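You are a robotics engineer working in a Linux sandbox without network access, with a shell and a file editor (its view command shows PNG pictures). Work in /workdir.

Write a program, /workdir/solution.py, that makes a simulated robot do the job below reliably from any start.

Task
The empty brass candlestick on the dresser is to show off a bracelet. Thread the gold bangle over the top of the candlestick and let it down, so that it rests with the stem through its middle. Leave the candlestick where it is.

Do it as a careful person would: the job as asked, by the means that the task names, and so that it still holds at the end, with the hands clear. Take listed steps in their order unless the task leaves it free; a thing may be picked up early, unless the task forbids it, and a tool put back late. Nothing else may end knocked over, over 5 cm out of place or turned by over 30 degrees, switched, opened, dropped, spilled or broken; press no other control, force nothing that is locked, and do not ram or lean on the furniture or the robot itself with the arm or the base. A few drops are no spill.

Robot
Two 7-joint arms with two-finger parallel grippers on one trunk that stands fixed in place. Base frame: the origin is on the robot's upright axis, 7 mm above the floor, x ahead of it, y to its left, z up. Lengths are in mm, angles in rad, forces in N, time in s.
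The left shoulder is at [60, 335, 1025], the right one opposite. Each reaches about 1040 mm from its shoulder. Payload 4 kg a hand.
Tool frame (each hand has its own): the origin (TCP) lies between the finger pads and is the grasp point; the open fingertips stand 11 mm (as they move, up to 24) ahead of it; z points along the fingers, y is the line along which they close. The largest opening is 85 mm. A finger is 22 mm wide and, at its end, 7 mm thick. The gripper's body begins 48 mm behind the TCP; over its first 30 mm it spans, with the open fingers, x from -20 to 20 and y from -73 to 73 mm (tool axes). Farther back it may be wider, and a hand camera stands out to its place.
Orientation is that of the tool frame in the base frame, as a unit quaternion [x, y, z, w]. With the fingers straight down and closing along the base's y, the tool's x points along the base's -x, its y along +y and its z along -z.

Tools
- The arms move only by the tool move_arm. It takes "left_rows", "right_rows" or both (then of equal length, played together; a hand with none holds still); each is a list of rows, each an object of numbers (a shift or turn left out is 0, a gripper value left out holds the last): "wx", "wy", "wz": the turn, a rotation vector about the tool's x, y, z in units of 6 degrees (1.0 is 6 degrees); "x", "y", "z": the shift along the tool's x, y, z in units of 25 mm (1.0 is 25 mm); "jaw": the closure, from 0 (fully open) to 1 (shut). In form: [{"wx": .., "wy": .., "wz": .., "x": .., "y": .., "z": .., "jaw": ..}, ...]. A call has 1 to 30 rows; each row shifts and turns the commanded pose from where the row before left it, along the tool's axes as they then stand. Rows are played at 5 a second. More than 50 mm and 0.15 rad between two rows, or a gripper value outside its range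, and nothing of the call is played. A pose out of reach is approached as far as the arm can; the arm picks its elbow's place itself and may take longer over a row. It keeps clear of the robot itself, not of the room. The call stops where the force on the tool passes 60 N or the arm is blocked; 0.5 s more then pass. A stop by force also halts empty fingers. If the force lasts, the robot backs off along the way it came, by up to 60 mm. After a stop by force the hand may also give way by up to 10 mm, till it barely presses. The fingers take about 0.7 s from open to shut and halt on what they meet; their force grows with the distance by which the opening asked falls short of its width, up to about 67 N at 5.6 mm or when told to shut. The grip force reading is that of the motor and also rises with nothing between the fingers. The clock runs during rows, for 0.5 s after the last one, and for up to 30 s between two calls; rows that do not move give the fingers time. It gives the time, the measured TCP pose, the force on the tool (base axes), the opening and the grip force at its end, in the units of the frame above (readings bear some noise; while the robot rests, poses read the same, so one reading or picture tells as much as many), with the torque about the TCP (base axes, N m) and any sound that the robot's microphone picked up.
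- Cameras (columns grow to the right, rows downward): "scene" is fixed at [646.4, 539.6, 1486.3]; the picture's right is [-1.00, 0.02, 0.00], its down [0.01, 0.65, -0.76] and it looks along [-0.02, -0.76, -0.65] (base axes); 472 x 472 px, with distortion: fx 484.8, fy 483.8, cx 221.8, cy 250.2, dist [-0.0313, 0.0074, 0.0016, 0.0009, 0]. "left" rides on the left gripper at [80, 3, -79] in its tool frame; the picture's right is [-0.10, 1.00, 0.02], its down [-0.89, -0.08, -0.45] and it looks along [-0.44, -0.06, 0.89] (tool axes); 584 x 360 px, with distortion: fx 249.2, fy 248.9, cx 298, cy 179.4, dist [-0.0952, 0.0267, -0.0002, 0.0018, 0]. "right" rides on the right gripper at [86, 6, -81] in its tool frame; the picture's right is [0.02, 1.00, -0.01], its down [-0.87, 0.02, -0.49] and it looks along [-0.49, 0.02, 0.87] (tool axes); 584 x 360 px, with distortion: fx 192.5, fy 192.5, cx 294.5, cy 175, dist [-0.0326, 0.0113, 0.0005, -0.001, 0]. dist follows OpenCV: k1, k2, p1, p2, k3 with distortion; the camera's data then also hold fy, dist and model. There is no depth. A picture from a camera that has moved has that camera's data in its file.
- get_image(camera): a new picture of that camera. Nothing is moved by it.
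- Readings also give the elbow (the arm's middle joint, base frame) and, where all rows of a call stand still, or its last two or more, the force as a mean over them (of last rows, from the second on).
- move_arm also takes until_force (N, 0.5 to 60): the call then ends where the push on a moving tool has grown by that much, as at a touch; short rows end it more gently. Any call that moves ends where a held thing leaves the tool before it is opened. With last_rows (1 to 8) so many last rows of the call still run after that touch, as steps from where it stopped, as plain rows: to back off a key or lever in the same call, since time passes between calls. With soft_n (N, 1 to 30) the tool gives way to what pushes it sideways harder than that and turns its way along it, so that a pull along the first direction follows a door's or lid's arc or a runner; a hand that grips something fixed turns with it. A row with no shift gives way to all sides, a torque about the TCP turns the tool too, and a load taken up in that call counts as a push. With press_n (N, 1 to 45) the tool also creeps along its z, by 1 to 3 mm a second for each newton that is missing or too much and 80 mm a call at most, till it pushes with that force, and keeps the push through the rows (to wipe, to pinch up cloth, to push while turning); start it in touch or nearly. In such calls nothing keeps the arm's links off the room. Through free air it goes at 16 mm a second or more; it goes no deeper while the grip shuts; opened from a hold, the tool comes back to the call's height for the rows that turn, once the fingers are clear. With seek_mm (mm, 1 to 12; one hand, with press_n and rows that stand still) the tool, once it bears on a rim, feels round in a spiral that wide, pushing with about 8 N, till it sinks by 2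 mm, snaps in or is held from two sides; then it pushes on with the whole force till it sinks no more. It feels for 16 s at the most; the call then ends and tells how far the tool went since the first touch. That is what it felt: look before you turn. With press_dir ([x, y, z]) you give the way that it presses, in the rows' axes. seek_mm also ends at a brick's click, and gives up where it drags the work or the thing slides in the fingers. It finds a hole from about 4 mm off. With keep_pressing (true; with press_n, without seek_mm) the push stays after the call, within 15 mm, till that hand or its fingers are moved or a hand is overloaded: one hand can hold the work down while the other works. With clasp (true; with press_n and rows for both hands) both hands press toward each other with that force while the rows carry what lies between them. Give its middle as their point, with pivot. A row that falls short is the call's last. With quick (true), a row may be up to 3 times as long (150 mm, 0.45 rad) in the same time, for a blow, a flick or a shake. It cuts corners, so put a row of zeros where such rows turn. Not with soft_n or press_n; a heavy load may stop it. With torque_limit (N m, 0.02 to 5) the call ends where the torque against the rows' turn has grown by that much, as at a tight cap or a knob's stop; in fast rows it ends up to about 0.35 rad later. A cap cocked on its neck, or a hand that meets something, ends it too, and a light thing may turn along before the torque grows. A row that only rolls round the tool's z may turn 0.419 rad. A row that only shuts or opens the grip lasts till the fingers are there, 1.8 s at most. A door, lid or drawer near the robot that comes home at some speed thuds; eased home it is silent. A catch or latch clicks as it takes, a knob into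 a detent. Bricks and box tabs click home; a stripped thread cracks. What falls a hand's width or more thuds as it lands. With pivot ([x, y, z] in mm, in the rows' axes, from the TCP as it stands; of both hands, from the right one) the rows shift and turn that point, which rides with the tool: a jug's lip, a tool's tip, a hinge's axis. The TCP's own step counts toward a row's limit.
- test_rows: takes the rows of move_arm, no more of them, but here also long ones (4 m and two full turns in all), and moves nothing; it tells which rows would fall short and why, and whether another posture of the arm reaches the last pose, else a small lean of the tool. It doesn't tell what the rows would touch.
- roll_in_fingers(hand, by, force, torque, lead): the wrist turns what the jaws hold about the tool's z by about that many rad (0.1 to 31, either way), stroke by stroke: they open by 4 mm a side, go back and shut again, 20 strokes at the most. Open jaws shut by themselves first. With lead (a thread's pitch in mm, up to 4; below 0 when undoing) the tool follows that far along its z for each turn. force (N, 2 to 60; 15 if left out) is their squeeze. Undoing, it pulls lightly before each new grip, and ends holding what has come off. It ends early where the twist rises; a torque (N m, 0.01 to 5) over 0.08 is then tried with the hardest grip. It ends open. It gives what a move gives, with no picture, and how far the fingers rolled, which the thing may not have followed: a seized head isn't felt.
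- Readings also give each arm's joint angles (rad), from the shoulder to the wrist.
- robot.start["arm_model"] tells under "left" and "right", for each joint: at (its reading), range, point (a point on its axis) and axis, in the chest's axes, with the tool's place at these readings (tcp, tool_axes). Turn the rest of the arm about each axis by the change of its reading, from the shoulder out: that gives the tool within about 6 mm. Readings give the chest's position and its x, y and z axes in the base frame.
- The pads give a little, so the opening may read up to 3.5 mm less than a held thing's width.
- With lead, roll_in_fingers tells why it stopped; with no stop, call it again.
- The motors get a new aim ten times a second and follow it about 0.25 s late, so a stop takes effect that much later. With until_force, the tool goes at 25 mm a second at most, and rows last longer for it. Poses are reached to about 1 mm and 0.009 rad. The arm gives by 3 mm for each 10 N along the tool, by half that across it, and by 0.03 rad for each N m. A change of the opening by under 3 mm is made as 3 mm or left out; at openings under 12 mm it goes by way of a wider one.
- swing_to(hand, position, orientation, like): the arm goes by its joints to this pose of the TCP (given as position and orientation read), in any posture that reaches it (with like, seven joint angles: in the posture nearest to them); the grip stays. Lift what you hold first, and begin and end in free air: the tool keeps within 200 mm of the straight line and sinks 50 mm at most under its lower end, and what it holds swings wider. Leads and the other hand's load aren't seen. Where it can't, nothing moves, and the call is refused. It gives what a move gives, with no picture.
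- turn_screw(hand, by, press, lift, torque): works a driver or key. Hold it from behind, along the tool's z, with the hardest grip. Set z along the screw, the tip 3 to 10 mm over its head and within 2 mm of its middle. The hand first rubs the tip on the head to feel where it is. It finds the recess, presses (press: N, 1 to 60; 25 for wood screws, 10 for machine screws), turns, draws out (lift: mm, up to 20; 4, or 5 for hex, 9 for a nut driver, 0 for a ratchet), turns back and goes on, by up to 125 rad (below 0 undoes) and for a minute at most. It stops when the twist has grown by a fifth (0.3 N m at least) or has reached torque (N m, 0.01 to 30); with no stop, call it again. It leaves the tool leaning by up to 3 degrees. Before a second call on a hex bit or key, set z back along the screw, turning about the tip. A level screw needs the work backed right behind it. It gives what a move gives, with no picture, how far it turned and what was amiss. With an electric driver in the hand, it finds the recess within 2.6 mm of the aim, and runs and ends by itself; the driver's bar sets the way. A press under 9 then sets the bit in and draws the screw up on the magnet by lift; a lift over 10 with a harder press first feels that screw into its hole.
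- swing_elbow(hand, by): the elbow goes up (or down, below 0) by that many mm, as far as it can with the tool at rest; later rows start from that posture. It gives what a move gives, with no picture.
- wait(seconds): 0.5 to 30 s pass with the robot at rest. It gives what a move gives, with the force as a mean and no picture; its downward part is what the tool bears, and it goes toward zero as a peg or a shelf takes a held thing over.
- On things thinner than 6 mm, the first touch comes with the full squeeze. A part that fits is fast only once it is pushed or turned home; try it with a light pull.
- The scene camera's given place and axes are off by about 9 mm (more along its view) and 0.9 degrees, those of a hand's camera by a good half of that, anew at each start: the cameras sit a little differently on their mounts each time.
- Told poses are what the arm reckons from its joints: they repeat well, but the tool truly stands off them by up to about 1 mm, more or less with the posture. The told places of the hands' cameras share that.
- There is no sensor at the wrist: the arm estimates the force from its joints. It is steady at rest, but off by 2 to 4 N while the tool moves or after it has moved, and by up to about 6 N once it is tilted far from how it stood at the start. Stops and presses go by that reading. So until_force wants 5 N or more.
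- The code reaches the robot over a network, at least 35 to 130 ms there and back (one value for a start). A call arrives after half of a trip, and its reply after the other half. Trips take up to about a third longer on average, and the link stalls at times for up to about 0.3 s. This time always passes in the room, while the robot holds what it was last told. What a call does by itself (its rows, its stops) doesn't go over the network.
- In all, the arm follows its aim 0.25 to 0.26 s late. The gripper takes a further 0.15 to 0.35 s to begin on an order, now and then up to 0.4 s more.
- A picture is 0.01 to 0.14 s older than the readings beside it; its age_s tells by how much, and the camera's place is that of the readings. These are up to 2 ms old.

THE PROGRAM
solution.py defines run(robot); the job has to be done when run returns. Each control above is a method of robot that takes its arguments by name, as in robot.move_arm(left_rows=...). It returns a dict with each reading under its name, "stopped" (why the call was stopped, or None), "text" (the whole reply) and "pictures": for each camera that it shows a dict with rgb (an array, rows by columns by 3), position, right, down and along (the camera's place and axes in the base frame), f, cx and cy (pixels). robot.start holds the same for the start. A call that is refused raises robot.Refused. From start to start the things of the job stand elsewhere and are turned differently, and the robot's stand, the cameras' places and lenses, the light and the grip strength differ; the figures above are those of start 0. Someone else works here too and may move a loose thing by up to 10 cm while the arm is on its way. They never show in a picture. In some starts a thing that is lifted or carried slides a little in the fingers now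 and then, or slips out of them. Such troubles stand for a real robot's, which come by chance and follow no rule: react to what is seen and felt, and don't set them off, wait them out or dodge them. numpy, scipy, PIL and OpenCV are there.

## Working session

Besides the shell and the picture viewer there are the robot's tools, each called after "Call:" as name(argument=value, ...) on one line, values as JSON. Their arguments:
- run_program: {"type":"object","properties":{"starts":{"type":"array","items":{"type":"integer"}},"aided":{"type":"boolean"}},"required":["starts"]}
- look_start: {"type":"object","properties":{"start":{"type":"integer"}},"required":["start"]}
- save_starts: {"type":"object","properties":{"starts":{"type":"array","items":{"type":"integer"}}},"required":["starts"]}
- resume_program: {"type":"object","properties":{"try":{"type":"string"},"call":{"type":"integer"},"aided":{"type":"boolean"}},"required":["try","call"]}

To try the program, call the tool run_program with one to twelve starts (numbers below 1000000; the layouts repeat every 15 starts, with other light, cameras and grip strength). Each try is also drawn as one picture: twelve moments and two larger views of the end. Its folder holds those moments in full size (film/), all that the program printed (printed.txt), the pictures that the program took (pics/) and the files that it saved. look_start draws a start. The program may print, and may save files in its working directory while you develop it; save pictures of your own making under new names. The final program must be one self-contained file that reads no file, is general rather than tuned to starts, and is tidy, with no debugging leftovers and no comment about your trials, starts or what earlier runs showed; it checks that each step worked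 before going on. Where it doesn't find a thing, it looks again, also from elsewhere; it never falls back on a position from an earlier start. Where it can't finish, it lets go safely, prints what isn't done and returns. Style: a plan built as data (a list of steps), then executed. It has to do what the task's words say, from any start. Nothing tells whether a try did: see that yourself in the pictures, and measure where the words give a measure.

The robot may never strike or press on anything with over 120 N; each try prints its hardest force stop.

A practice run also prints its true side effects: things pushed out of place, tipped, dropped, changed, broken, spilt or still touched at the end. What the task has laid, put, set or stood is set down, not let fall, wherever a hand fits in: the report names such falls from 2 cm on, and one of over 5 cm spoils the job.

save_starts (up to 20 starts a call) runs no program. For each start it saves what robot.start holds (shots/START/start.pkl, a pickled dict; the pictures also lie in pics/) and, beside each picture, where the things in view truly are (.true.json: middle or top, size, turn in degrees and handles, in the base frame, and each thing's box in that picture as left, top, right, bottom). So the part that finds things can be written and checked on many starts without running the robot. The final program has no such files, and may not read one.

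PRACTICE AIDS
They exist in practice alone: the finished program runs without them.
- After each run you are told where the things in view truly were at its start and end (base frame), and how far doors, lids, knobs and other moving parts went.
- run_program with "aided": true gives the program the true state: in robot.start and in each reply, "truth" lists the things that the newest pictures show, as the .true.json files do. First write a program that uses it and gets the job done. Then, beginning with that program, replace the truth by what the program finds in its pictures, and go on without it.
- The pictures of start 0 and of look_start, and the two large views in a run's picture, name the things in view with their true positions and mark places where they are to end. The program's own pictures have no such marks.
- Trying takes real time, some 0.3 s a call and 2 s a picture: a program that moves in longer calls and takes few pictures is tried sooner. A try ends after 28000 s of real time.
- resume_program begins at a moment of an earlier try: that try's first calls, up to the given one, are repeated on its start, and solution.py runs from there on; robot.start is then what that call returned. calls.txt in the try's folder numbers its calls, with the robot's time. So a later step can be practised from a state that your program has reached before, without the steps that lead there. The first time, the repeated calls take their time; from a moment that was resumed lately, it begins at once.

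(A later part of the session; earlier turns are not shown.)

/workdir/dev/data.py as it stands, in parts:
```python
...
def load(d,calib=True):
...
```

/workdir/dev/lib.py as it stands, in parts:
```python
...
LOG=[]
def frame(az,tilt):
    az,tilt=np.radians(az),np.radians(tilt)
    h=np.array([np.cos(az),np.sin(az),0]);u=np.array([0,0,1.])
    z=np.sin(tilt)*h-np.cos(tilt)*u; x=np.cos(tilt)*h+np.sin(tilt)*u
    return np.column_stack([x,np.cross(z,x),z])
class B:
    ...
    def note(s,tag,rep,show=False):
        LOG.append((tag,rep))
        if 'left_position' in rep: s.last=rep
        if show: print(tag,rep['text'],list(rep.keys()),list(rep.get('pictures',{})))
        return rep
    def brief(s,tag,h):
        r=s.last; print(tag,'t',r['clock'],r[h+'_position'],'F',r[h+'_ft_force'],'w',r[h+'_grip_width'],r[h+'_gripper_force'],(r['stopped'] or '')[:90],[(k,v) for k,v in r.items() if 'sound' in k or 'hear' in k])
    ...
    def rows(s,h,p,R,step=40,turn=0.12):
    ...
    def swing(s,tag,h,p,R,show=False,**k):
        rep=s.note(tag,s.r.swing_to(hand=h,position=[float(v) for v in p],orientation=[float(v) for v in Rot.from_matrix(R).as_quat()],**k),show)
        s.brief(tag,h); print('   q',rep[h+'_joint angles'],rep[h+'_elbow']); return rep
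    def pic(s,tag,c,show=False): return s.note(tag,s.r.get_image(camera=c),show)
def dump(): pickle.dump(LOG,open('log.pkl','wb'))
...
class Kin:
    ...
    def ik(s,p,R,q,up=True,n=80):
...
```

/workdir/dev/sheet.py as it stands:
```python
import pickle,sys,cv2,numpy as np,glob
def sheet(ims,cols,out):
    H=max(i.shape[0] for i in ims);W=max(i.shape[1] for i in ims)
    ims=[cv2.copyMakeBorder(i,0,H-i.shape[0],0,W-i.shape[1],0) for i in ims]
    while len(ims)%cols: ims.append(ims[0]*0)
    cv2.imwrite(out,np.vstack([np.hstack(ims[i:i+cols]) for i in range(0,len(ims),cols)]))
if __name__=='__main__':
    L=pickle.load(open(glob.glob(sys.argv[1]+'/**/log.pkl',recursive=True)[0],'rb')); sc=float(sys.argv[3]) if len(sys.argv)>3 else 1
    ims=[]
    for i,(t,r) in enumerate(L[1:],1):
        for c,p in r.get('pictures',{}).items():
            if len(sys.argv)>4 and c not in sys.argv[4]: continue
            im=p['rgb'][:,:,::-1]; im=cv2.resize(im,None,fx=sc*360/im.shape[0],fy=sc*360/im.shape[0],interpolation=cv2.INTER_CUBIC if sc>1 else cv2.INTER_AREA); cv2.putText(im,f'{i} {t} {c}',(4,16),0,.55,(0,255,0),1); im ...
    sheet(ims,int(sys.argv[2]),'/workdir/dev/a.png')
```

View /workdir/dev/m_scene0.png

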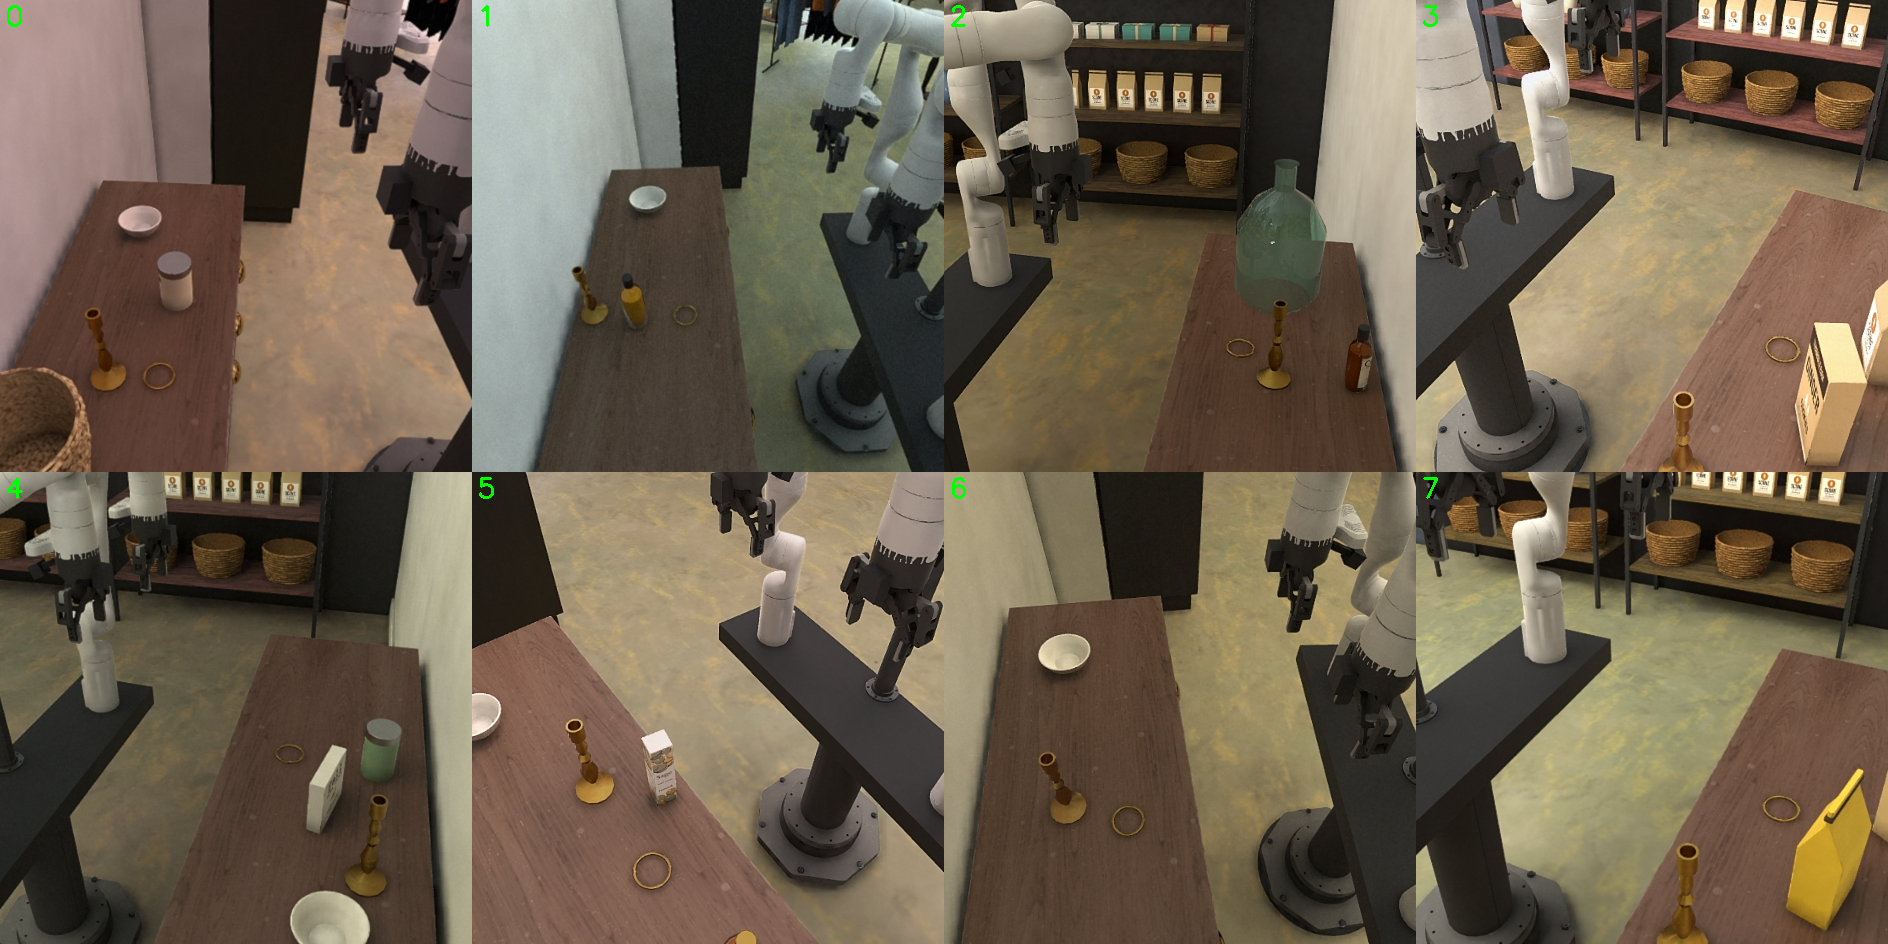

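View /workdir/dev/m_scene1.png

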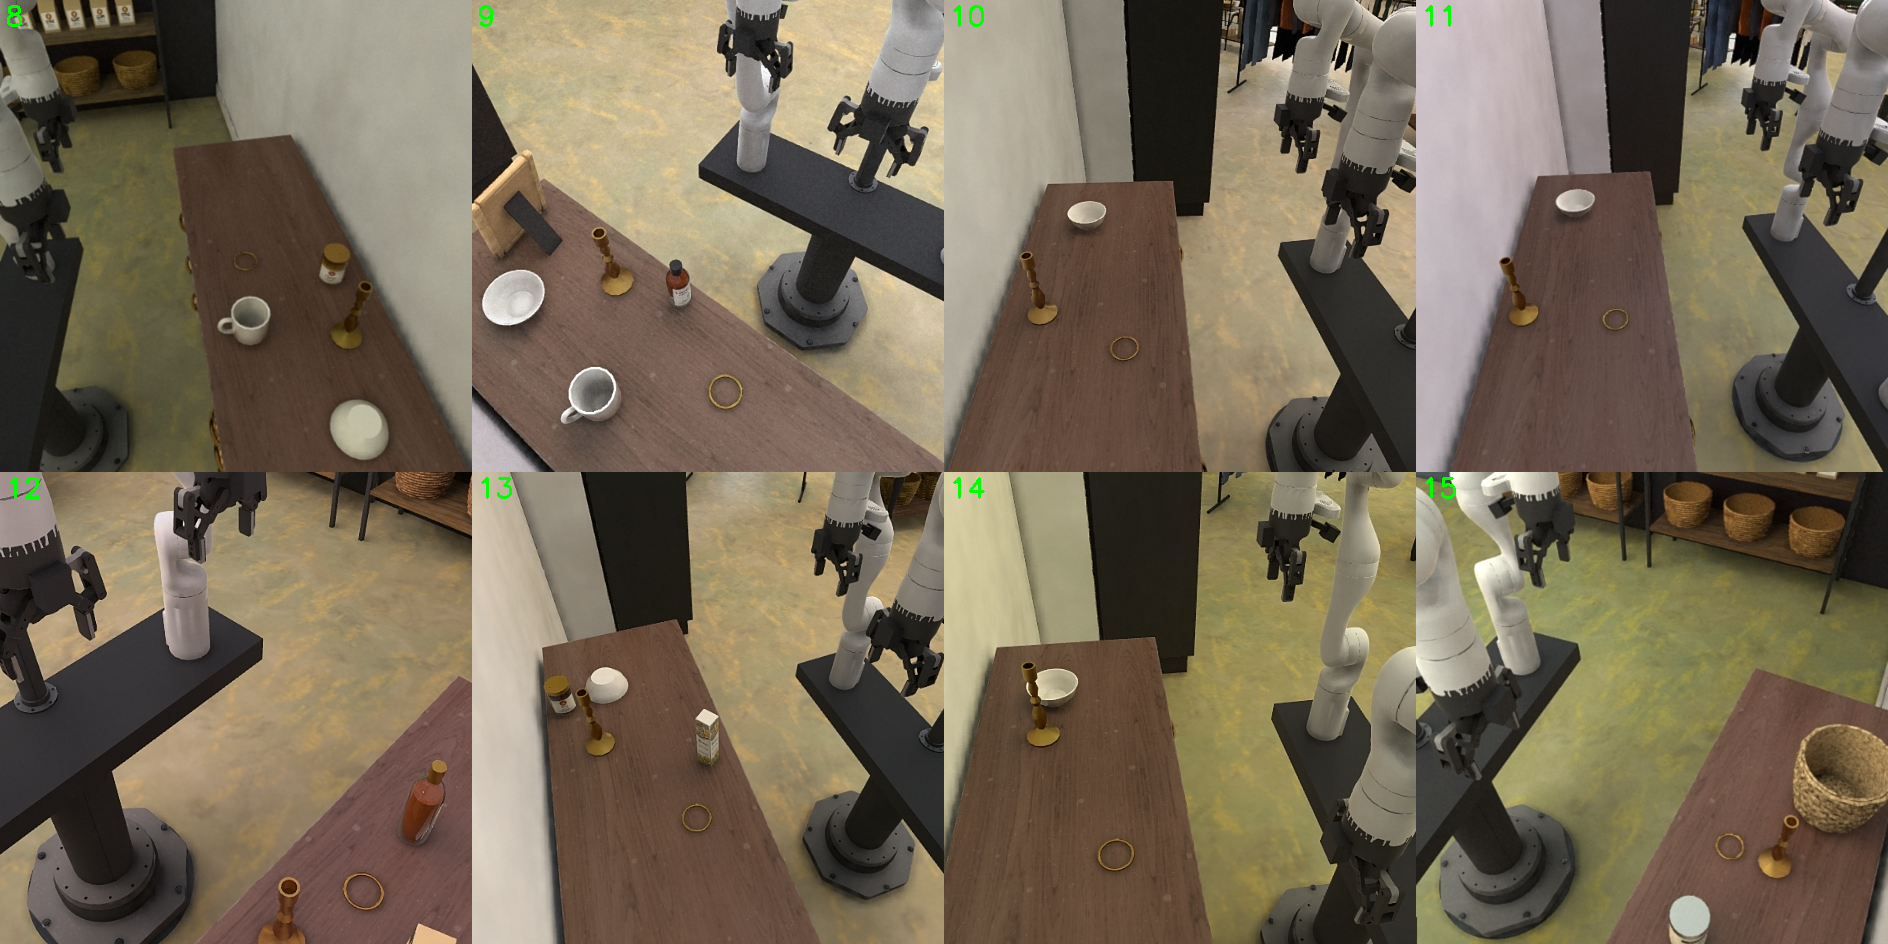

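View /workdir/dev/a.png

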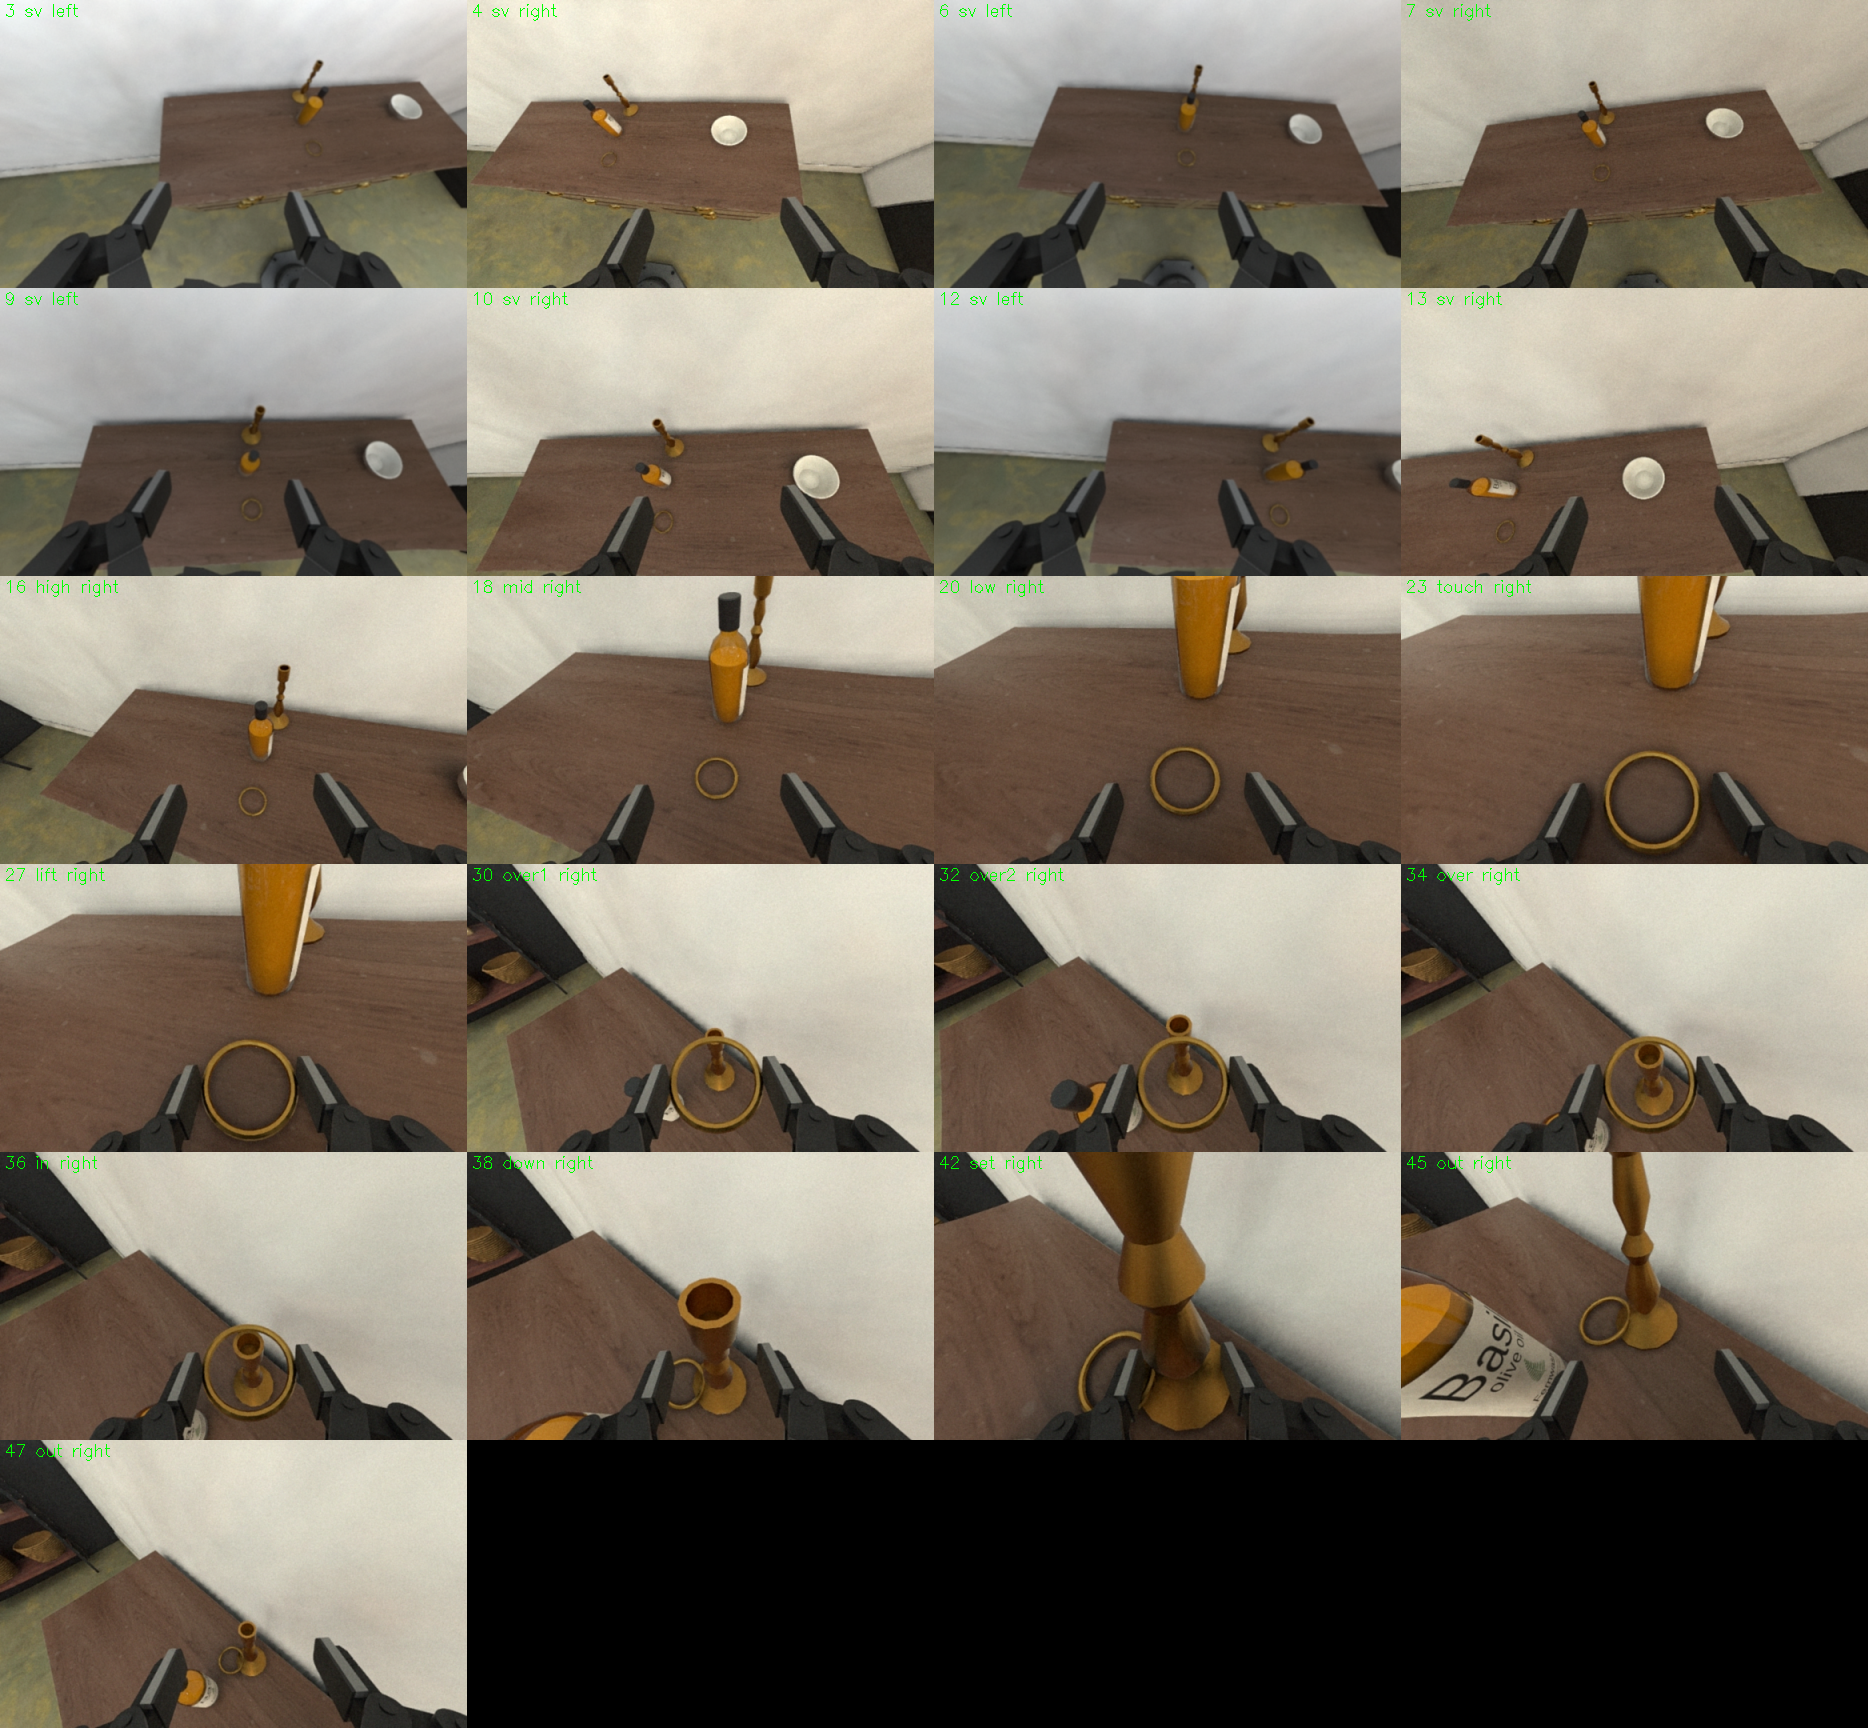

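```bash
cd /workdir/dev && cat > e5.py <<'EOF'
import sys
def run(robot):
    sys.stdout=open('out.txt','w')
    b=B(robot); up=np.array([0,0,1.])
    def sw(t,h,p,R):
        q,e,P=Kin(robot.start,h).ik(np.array(p),R,[0,0.3,0,1.6,0,0.3,0]); print('plan',q.round(2),e)
        return b.swing(t,h,p,R,like=[float(v) for v in q])
    def truth(n):
        T={}
        for _,r in LOG[::-1]:
            for t in r.get('truth',[]): T.setdefault(t['name'],t)
        return T[n]
    def both(tag,x,y,z,az,tilt):
        l=b.rows('left',[x,y,z],frame(-az,tilt)); r=b.rows('right',[x,-y,z],frame(az,tilt)); n=max(len(l),len(r))
        b.note(tag,robot.move_arm(left_rows=l+[{}]*(n-len(l)),right_rows=r+[{}]*(n-len(r)))); b.brief(tag,'left'); b.brief(tag,'right'); print(b.last['left_joint angles'],b.last['right_joint angles'])
    try:
        sw('a','left',[440,440,1250],frame(-15,55)); sw('a','right',[440,-440,1250],frame(15,55))
        Z=truth('bangle bracelet')['foot_top_z'][0]+450
        for i,v in enumerate([None,(440,140,1200,0,55),(660,140,Z,0,45),(800,140,Z,10,48),(800,440,Z,0,48),(660,440,Z,10,45)]):
            if v: both('sv',*v)
            b.pic('sv','left'); b.pic('sv','right')
        both('back',440,440,1250,15,55)
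        b.pic('sc','scene')
    finally: dump(); sys.stdout.flush()
EOF
python - <<'EOF'
from lib import *
import json
for s in range(20):
    st=pickle.load(open(f'/workdir/shots/{s}/start.pkl','rb'))
    T={}
    import glob
    for f in glob.glob(f'/workdir/shots/{s}/pics/*true.json'):
        for t in json.load(open(f))['things']: T[t['name']]=t
    print(s,st['left_position'],st['right_position'],st['chest position'],T['bangle bracelet']['centre'],T['bangle bracelet']['size'][0],T['candlestick']['centre'],T['candlestick']['foot_top_z'],[round(st['pictures'][h]['f']) for h in ('left','right')], st['pictures']['left']['rgb'].shape)
for (x,y,z,az,t) in [(800,140,1316,10,48),(800,440,1316,0,48),(800,140,1183,10,40),(760,140,1316,10,48),(740,140,1316,10,45),(740,440,1316,0,45)]:
    R=frame(-az,t); w=np.array([x,y,z])-310*R[:,2]; print((x,y,z,az,t),np.linalg.norm(w-[60,335,1025]))
EOF
```

```text
0 [434.9, 149.6, 1131.4] [424.4, -176.4, 1129.8] [-0.0, 0.0, 1024.8] [757.0, 7.0, 736.0] 59.0 [850.0, 5.0, 820.0] [733.0, 906.0] [249, 192] (360, 584, 3)
1 [331.2, 178.6, 1211.0] [348.6, -140.8, 1210.6] [-0.1, -0.0, 1024.7] [708.0, 51.0, 828.0] 66.0 [965.0, 37.0, 922.0] [825.0, 1020.0] [211, 207] (360, 584, 3)
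2 [321.1, 196.1, 1204.3] [454.3, -71.6, 1125.6] [0.0, 0.1, 1024.8] [733.0, 154.0, 757.0] 61.0 [812.0, 70.0, 844.0] [754.0, 934.0] [216, 247] (360, 584, 3)
3 [362.7, 97.8, 1208.3] [439.4, -320.6, 1132.6] [-0.1, -0.1, 1024.9] [757.0, -7.0, 764.0] 61.0 [684.0, -304.0, 851.0] [761.0, 942.0] [227, 203] (360, 584, 3)
4 [347.1, 145.0, 1254.3] [345.5, -148.2, 1276.6] [0.2, -0.1, 1025.0] [683.0, 109.0, 859.0] 70.0 [907.0, -224.0, 960.0] [856.0, 1063.0] [242, 221] (360, 584, 3)
5 [333.6, 172.0, 1252.2] [350.6, -136.0, 1252.0] [-0.1, 0.1, 1024.9] [718.0, 149.0, 861.0] 69.0 [732.0, -63.0, 960.0] [858.0, 1062.0] [244, 230] (360, 584, 3)
6 [328.0, 184.2, 1220.4] [370.5, -61.9, 1220.7] [0.1, -0.0, 1024.8] [671.0, 145.0, 827.0] 69.0 [801.0, 111.0, 927.0] [824.0, 1029.0] [218, 210] (360, 584, 3)
7 [456.9, 50.8, 1197.8] [322.3, -194.2, 1230.1] [0.1, 0.1, 1024.8] [710.0, 21.0, 761.0] 61.0 [656.0, -285.0, 848.0] [759.0, 938.0] [240, 241] (360, 584, 3)
8 [323.2, 192.7, 1257.6] [364.6, -92.3, 1257.7] [0.0, -0.0, 1025.0] [718.0, 190.0, 866.0] 69.0 [939.0, -72.0, 965.0] [863.0, 1067.0] [198, 232] (360, 584, 3)
9 [374.9, 32.4, 1241.4] [294.8, -233.6, 1240.8] [0.0, -0.1, 1024.7] [733.0, -6.0, 847.0] 70.0 [656.0, -358.0, 947.0] [844.0, 1050.0] [218, 234] (360, 584, 3)
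10 [360.6, 109.1, 1249.2] [338.6, -164.5, 1249.0] [0.1, 0.1, 1024.7] [746.0, -5.0, 860.0] 68.0 [948.0, -144.0, 958.0] [857.0, 1058.0] [208, 193] (360, 584, 3)
11 [348.5, 140.7, 1240.2] [344.6, -151.5, 1239.5] [-0.0, 0.0, 1024.8] [740.0, 45.0, 850.0] 68.0 [981.0, -10.0, 948.0] [847.0, 1049.0] [214, 222] (360, 584, 3)
12 [338.7, 165.0, 1202.0] [356.8, -120.7, 1202.5] [0.1, 0.1, 1024.7] [691.0, 103.0, 753.0] 63.0 [650.0, -47.0, 844.0] [750.0, 937.0] [243, 199] (360, 584, 3)
13 [368.8, 74.0, 1255.6] [304.0, -222.0, 1256.4] [0.0, 0.1, 1024.5] [727.0, 17.0, 861.0] 70.0 [896.0, -281.0, 961.0] [857.0, 1065.0] [238, 212] (360, 584, 3)
14 [374.1, 334.5, 1129.4] [307.9, -216.3, 1267.8] [-0.1, 0.1, 1024.9] [673.0, 73.0, 870.0] 71.0 [822.0, -289.0, 972.0] [866.0, 1077.0] [207, 278] (360, 584, 3)
15 [329.9, 180.6, 1192.7] [426.9, -170.1, 1140.9] [-0.1, 0.0, 1024.7] [757.0, 7.0, 736.0] 59.0 [850.0, 5.0, 820.0] [733.0, 906.0] [237, 226] (360, 584, 3)
16 [329.1, 181.7, 1210.8] [351.8, -134.1, 1210.1] [-0.1, -0.0, 1024.6] [708.0, 51.0, 828.0] 66.0 [965.0, 37.0, 922.0] [825.0, 1020.0] [218, 224] (360, 584, 3)
17 [395.0, 235.4, 1153.7] [369.9, -71.0, 1195.1] [-0.0, -0.0, 1024.9] [733.0, 154.0, 757.0] 61.0 [812.0, 70.0, 844.0] [754.0, 934.0] [209, 217] (360, 584, 3)
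18 [467.2, 575.9, 1133.3] [373.1, -269.4, 1156.8] [0.1, 0.1, 1024.8] [757.0, -7.0, 764.0] 61.0 [684.0, -304.0, 851.0] [761.0, 942.0] [205, 248] (360, 584, 3)
19 [348.9, 139.8, 1254.8] [348.2, -142.5, 1254.5] [-0.0, 0.1, 1024.8] [683.0, 109.0, 859.0] 70.0 [907.0, -224.0, 960.0] [856.0, 1063.0] [227, 211] (360, 584, 3)
(800, 140, 1316, 10, 48) 731.9521417201032
(800, 440, 1316, 0, 48) 720.5384778554416
(800, 140, 1183, 10, 40) 691.2346878906061
(760, 140, 1316, 10, 48) 704.4884218033849
(740, 140, 1316, 10, 45) 707.3542226090885
(740, 440, 1316, 0, 45) 695.4609884913951
```

```bash
cd /workdir && sed -i 's/\[None,(440,140,1200,0,55).*\]):/[None,(440,140,1200,0,55),(620,140,Z,0,48),(760,140,Z,10,48),(790,440,Z,0,48),(620,440,Z,10,48)]):/' dev/e5.py && grep -n "None,(440" dev/e5.py && cat dev/lib.py dev/e5.py > solution.py
```

```text
19:        for i,v in enumerate([None,(440,140,1200,0,55),(620,140,Z,0,48),(760,140,Z,10,48),(790,440,Z,0,48),(620,440,Z,10,48)]):
```

Call:
run_program(starts=[15,16,17,18,19,20,21,22], aided=true)

```text
start 15: the program ran to its end; ended at 24 s after 21 calls; force stops 0; side effects: none; picture: runs/009_start15/film.png
truly, at the start (base frame, mm): bangle bracelet middle [757.0, 7.0, 736.0], turned -6.0 degrees; candlestick middle [850.0, 5.0, 820.0], turned -95.0 degrees
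truly, at the end (base frame, mm): bangle bracelet middle [757.0, 7.0, 736.0], turned -6.0 degrees; candlestick middle [850.0, 5.0, 820.0], turned -95.0 degrees

start 16: the program ran to its end; ended at 25 s after 21 calls; force stops 0; side effects: none; picture: runs/009_start16/film.png
truly, at the start (base frame, mm): bangle bracelet middle [708.0, 51.0, 828.0], turned 1.0 degrees; candlestick middle [965.0, 37.0, 922.0], turned 140.0 degrees
truly, at the end (base frame, mm): bangle bracelet middle [708.0, 51.0, 828.0], turned 1.0 degrees; candlestick middle [965.0, 37.0, 922.0], turned 140.0 degrees

start 17: the program ran to its end; ended at 25 s after 21 calls; force stops 0; side effects: none; picture: runs/009_start17/film.png
truly, at the start (base frame, mm): bangle bracelet middle [733.0, 154.0, 757.0], turned 4.0 degrees; candlestick middle [812.0, 70.0, 844.0], turned 97.0 degrees
truly, at the end (base frame, mm): bangle bracelet middle [733.0, 154.0, 757.0], turned 4.0 degrees; candlestick middle [812.0, 70.0, 844.0], turned 97.0 degrees

start 18: the program ran to its end; ended at 30 s after 21 calls; force stops 0; side effects: none; picture: runs/009_start18/film.png
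truly, at the start (base frame, mm): bangle bracelet middle [757.0, -7.0, 764.0], turned -4.0 degrees; candlestick middle [684.0, -304.0, 851.0], turned 51.0 degrees
truly, at the end (base frame, mm): bangle bracelet middle [757.0, -7.0, 764.0], turned -4.0 degrees; candlestick middle [684.0, -304.0, 851.0], turned 51.0 degrees

start 19: the program ran to its end; ended at 26 s after 21 calls; force stops 0; side effects: none; picture: runs/009_start19/film.png
truly, at the start (base frame, mm): bangle bracelet middle [683.0, 109.0, 859.0], turned 5.0 degrees; candlestick middle [907.0, -224.0, 960.0], turned 28.0 degrees
truly, at the end (base frame, mm): bangle bracelet middle [683.0, 109.0, 859.0], turned 5.0 degrees; candlestick middle [907.0, -224.0, 960.0], turned 28.0 degrees

start 20: the program ran to its end; ended at 26 s after 21 calls; force stops 0; side effects: none; picture: runs/009_start20/film.png
truly, at the start (base frame, mm): bangle bracelet middle [718.0, 149.0, 861.0], turned 3.0 degrees; candlestick middle [732.0, -63.0, 960.0], turned 22.0 degrees; hand cream box middle [623.0, 25.0, 948.0], turned -6.0 degrees
truly, at the end (base frame, mm): bangle bracelet middle [718.0, 149.0, 861.0], turned 3.0 degrees; candlestick middle [732.0, -63.0, 960.0], turned 22.0 degrees; syrup bottle middle [689.0, 373.0, 966.0], turned -37.0 degrees

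start 21: the program ran to its end; ended at 25 s after 21 calls; force stops 0; side effects: none; picture: runs/009_start21/film.png
truly, at the start (base frame, mm): bangle bracelet middle [671.0, 145.0, 827.0], turned 6.0 degrees; candlestick middle [801.0, 111.0, 927.0], turned -22.0 degrees
truly, at the end (base frame, mm): bangle bracelet middle [671.0, 145.0, 827.0], turned 6.0 degrees; candlestick middle [801.0, 111.0, 927.0], turned -22.0 degrees

start 22: the program ran to its end; ended at 24 s after 21 calls; force stops 0; side effects: none; picture: runs/009_start22/film.png
truly, at the start (base frame, mm): bangle bracelet middle [710.0, 21.0, 761.0], turned 0.0 degrees; candlestick middle [656.0, -285.0, 848.0], turned 111.0 degrees
truly, at the end (base frame, mm): bangle bracelet middle [710.0, 21.0, 761.0], turned 0.0 degrees; candlestick middle [656.0, -285.0, 848.0], turned 111.0 degrees
```

Call:
run_program(starts=[23,24,25,26,27,28,29], aided=true)

```text
start 23: the program ran to its end; ended at 26 s after 21 calls; force stops 0; side effects: none; picture: runs/010_start23/film.png
truly, at the start (base frame, mm): bangle bracelet middle [718.0, 190.0, 866.0], turned 6.0 degrees; candlestick middle [939.0, -72.0, 965.0], turned 89.0 degrees
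truly, at the end (base frame, mm): bangle bracelet middle [718.0, 190.0, 866.0], turned 6.0 degrees; candlestick middle [939.0, -72.0, 965.0], turned 89.0 degrees

start 24: the program ran to its end; ended at 26 s after 21 calls; force stops 0; side effects: none; picture: runs/010_start24/film.png
truly, at the start (base frame, mm): bangle bracelet middle [733.0, -6.0, 847.0], turned -5.0 degrees; candlestick middle [656.0, -358.0, 947.0], turned 98.0 degrees
truly, at the end (base frame, mm): bangle bracelet middle [733.0, -6.0, 847.0], turned -5.0 degrees; candlestick middle [656.0, -358.0, 947.0], turned 98.0 degrees; framed print middle [674.0, -605.0, 959.0], turned 6.0 degrees; room spray bottle middle [610.0, -207.0, 923.0], turned -179.0 degrees

start 25: the program ran to its end; ended at 23 s after 21 calls; force stops 0; side effects: none; picture: runs/010_start25/film.png
truly, at the start (base frame, mm): bangle bracelet middle [746.0, -5.0, 860.0], turned -6.0 degrees; candlestick middle [948.0, -144.0, 958.0], turned -99.0 degrees
truly, at the end (base frame, mm): bangle bracelet middle [746.0, -5.0, 860.0], turned -6.0 degrees; candlestick middle [948.0, -144.0, 958.0], turned -99.0 degrees

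start 26: the program ran to its end; ended at 25 s after 21 calls; force stops 0; side effects: none; picture: runs/010_start26/film.png
truly, at the start (base frame, mm): bangle bracelet middle [740.0, 45.0, 850.0], turned -5.0 degrees; candlestick middle [981.0, -10.0, 948.0], turned 150.0 degrees
truly, at the end (base frame, mm): bangle bracelet middle [740.0, 45.0, 850.0], turned -5.0 degrees; candlestick middle [981.0, -10.0, 948.0], turned 150.0 degrees

start 27: the program ran to its end; ended at 26 s after 21 calls; force stops 0; side effects: none; picture: runs/010_start27/film.png
truly, at the start (base frame, mm): bangle bracelet middle [691.0, 103.0, 753.0], turned 0.0 degrees; candlestick middle [650.0, -47.0, 844.0], turned -128.0 degrees; olive oil bottle middle [737.0, -167.0, 840.0], turned -114.0 degrees
truly, at the end (base frame, mm): bangle bracelet middle [691.0, 103.0, 753.0], turned 0.0 degrees; candlestick middle [650.0, -47.0, 844.0], turned -128.0 degrees

start 28: the program ran to its end; ended at 26 s after 21 calls; force stops 0; side effects: none; picture: runs/010_start28/film.png
truly, at the start (base frame, mm): bangle bracelet middle [727.0, 17.0, 861.0], turned -3.0 degrees; candlestick middle [896.0, -281.0, 961.0], turned 86.0 degrees
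truly, at the end (base frame, mm): bangle bracelet middle [727.0, 17.0, 861.0], turned -3.0 degrees; candlestick middle [896.0, -281.0, 961.0], turned 86.0 degrees

start 29: the program ran to its end; ended at 26 s after 21 calls; force stops 0; side effects: none; picture: runs/010_start29/film.png
truly, at the start (base frame, mm): bangle bracelet middle [673.0, 73.0, 870.0], turned -2.0 degrees; candlestick middle [822.0, -289.0, 972.0], turned -13.0 degrees
truly, at the end (base frame, mm): bangle bracelet middle [673.0, 73.0, 870.0], turned -2.0 degrees; candlestick middle [822.0, -289.0, 972.0], turned -13.0 degrees
```

```bash
cd /workdir && cat runs/009_start20/out.txt | cut -c1-200; python dev/sheet.py runs/009_start20 3 1.0 left,right
```

```text
plan [-0.12 -0.3   0.55  1.83 -0.69  1.04  1.15] 2.2846030493548498e-15
a t 5.0 [439.7, 440.4, 1249.8] F [-1.2, -1.2, 1.2] w 85.2 0.0  []
   q [-0.108, -0.3, 0.555, 1.834, -0.691, 1.035, 1.154] [-61.0, 323.1, 1428.0]
plan [-0.12 -0.3   0.55  1.83 -0.69  1.04  1.15] 4.0006052830205745e-16
a t 9.6 [439.6, -440.5, 1250.3] F [-0.9, -0.9, -0.2] w 85.2 0.0  []
   q [-0.12, -0.297, 0.545, 1.829, -0.688, 1.04, 1.148] [-59.9, -322.0, 1428.0]
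sv t 12.8 [440.7, 140.5, 1201.2] F [-0.2, -0.1, 1.7] w 85.2 0.2  []
sv t 12.8 [440.1, -139.8, 1200.2] F [-1.3, 0.3, 1.1] w 85.2 0.0  []
[-0.796, -0.648, -0.887, 1.927, -0.456, 0.693, -0.038] [-0.792, -0.651, -0.881, 1.936, -0.471, 0.686, -0.021]
sv t 15.5 [620.2, 139.8, 1306.8] F [-2.1, 1.3, -0.1] w 85.2 0.1  []
sv t 15.5 [619.8, -140.0, 1308.7] F [-2.7, 0.0, 1.0] w 85.2 0.1  []
[-1.831, -0.452, -1.618, 1.124, -0.504, 1.112, 0.01] [-1.834, -0.456, -1.614, 1.114, -0.506, 1.124, 0.012]
sv t 17.9 [760.0, 139.7, 1308.1] F [-1.8, 0.8, -0.1] w 85.2 0.0  []
sv t 17.9 [759.4, -139.6, 1308.5] F [-1.4, 2.7, -0.1] w 85.2 0.1  []
[-2.529, -0.642, -1.988, 0.618, -0.862, 1.288, 0.199] [-2.522, -0.642, -1.983, 0.623, -0.864, 1.285, 0.202]
sv t 21.6 [789.6, 437.3, 1308.1] F [-2.0, -0.1, 0.7] w 85.2 0.1  []
sv t 21.6 [790.4, -438.3, 1306.8] F [-0.8, 0.3, 0.2] w 85.2 0.2  []
[-3.063, -0.784, -1.494, 0.524, -1.607, 1.538, 0.468] [-3.063, -0.785, -1.497, 0.531, -1.609, 1.534, 0.473]
sv t 23.6 [619.7, 440.6, 1307.5] F [-2.0, 0.3, 1.6] w 85.2 0.0  []
sv t 23.6 [619.6, -441.0, 1308.6] F [-0.6, 1.1, -0.1] w 85.2 0.0  []
[-2.726, -0.574, -1.314, 1.176, -1.447, 1.703, 1.059] [-2.733, -0.572, -1.318, 1.169, -1.447, 1.705, 1.052]
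back t 26.2 [440.8, 441.6, 1251.1] F [-2.7, -0.3, 0.3] w 85.2 0.0  []
back t 26.2 [441.2, -441.6, 1250.3] F [-1.5, 0.5, -0.5] w 85.2 0.0  []
[-2.258, -0.401, -0.805, 1.784, -1.239, 1.747, 1.613] [-2.262, -0.398, -0.81, 1.787, -1.239, 1.745, 1.614]
```

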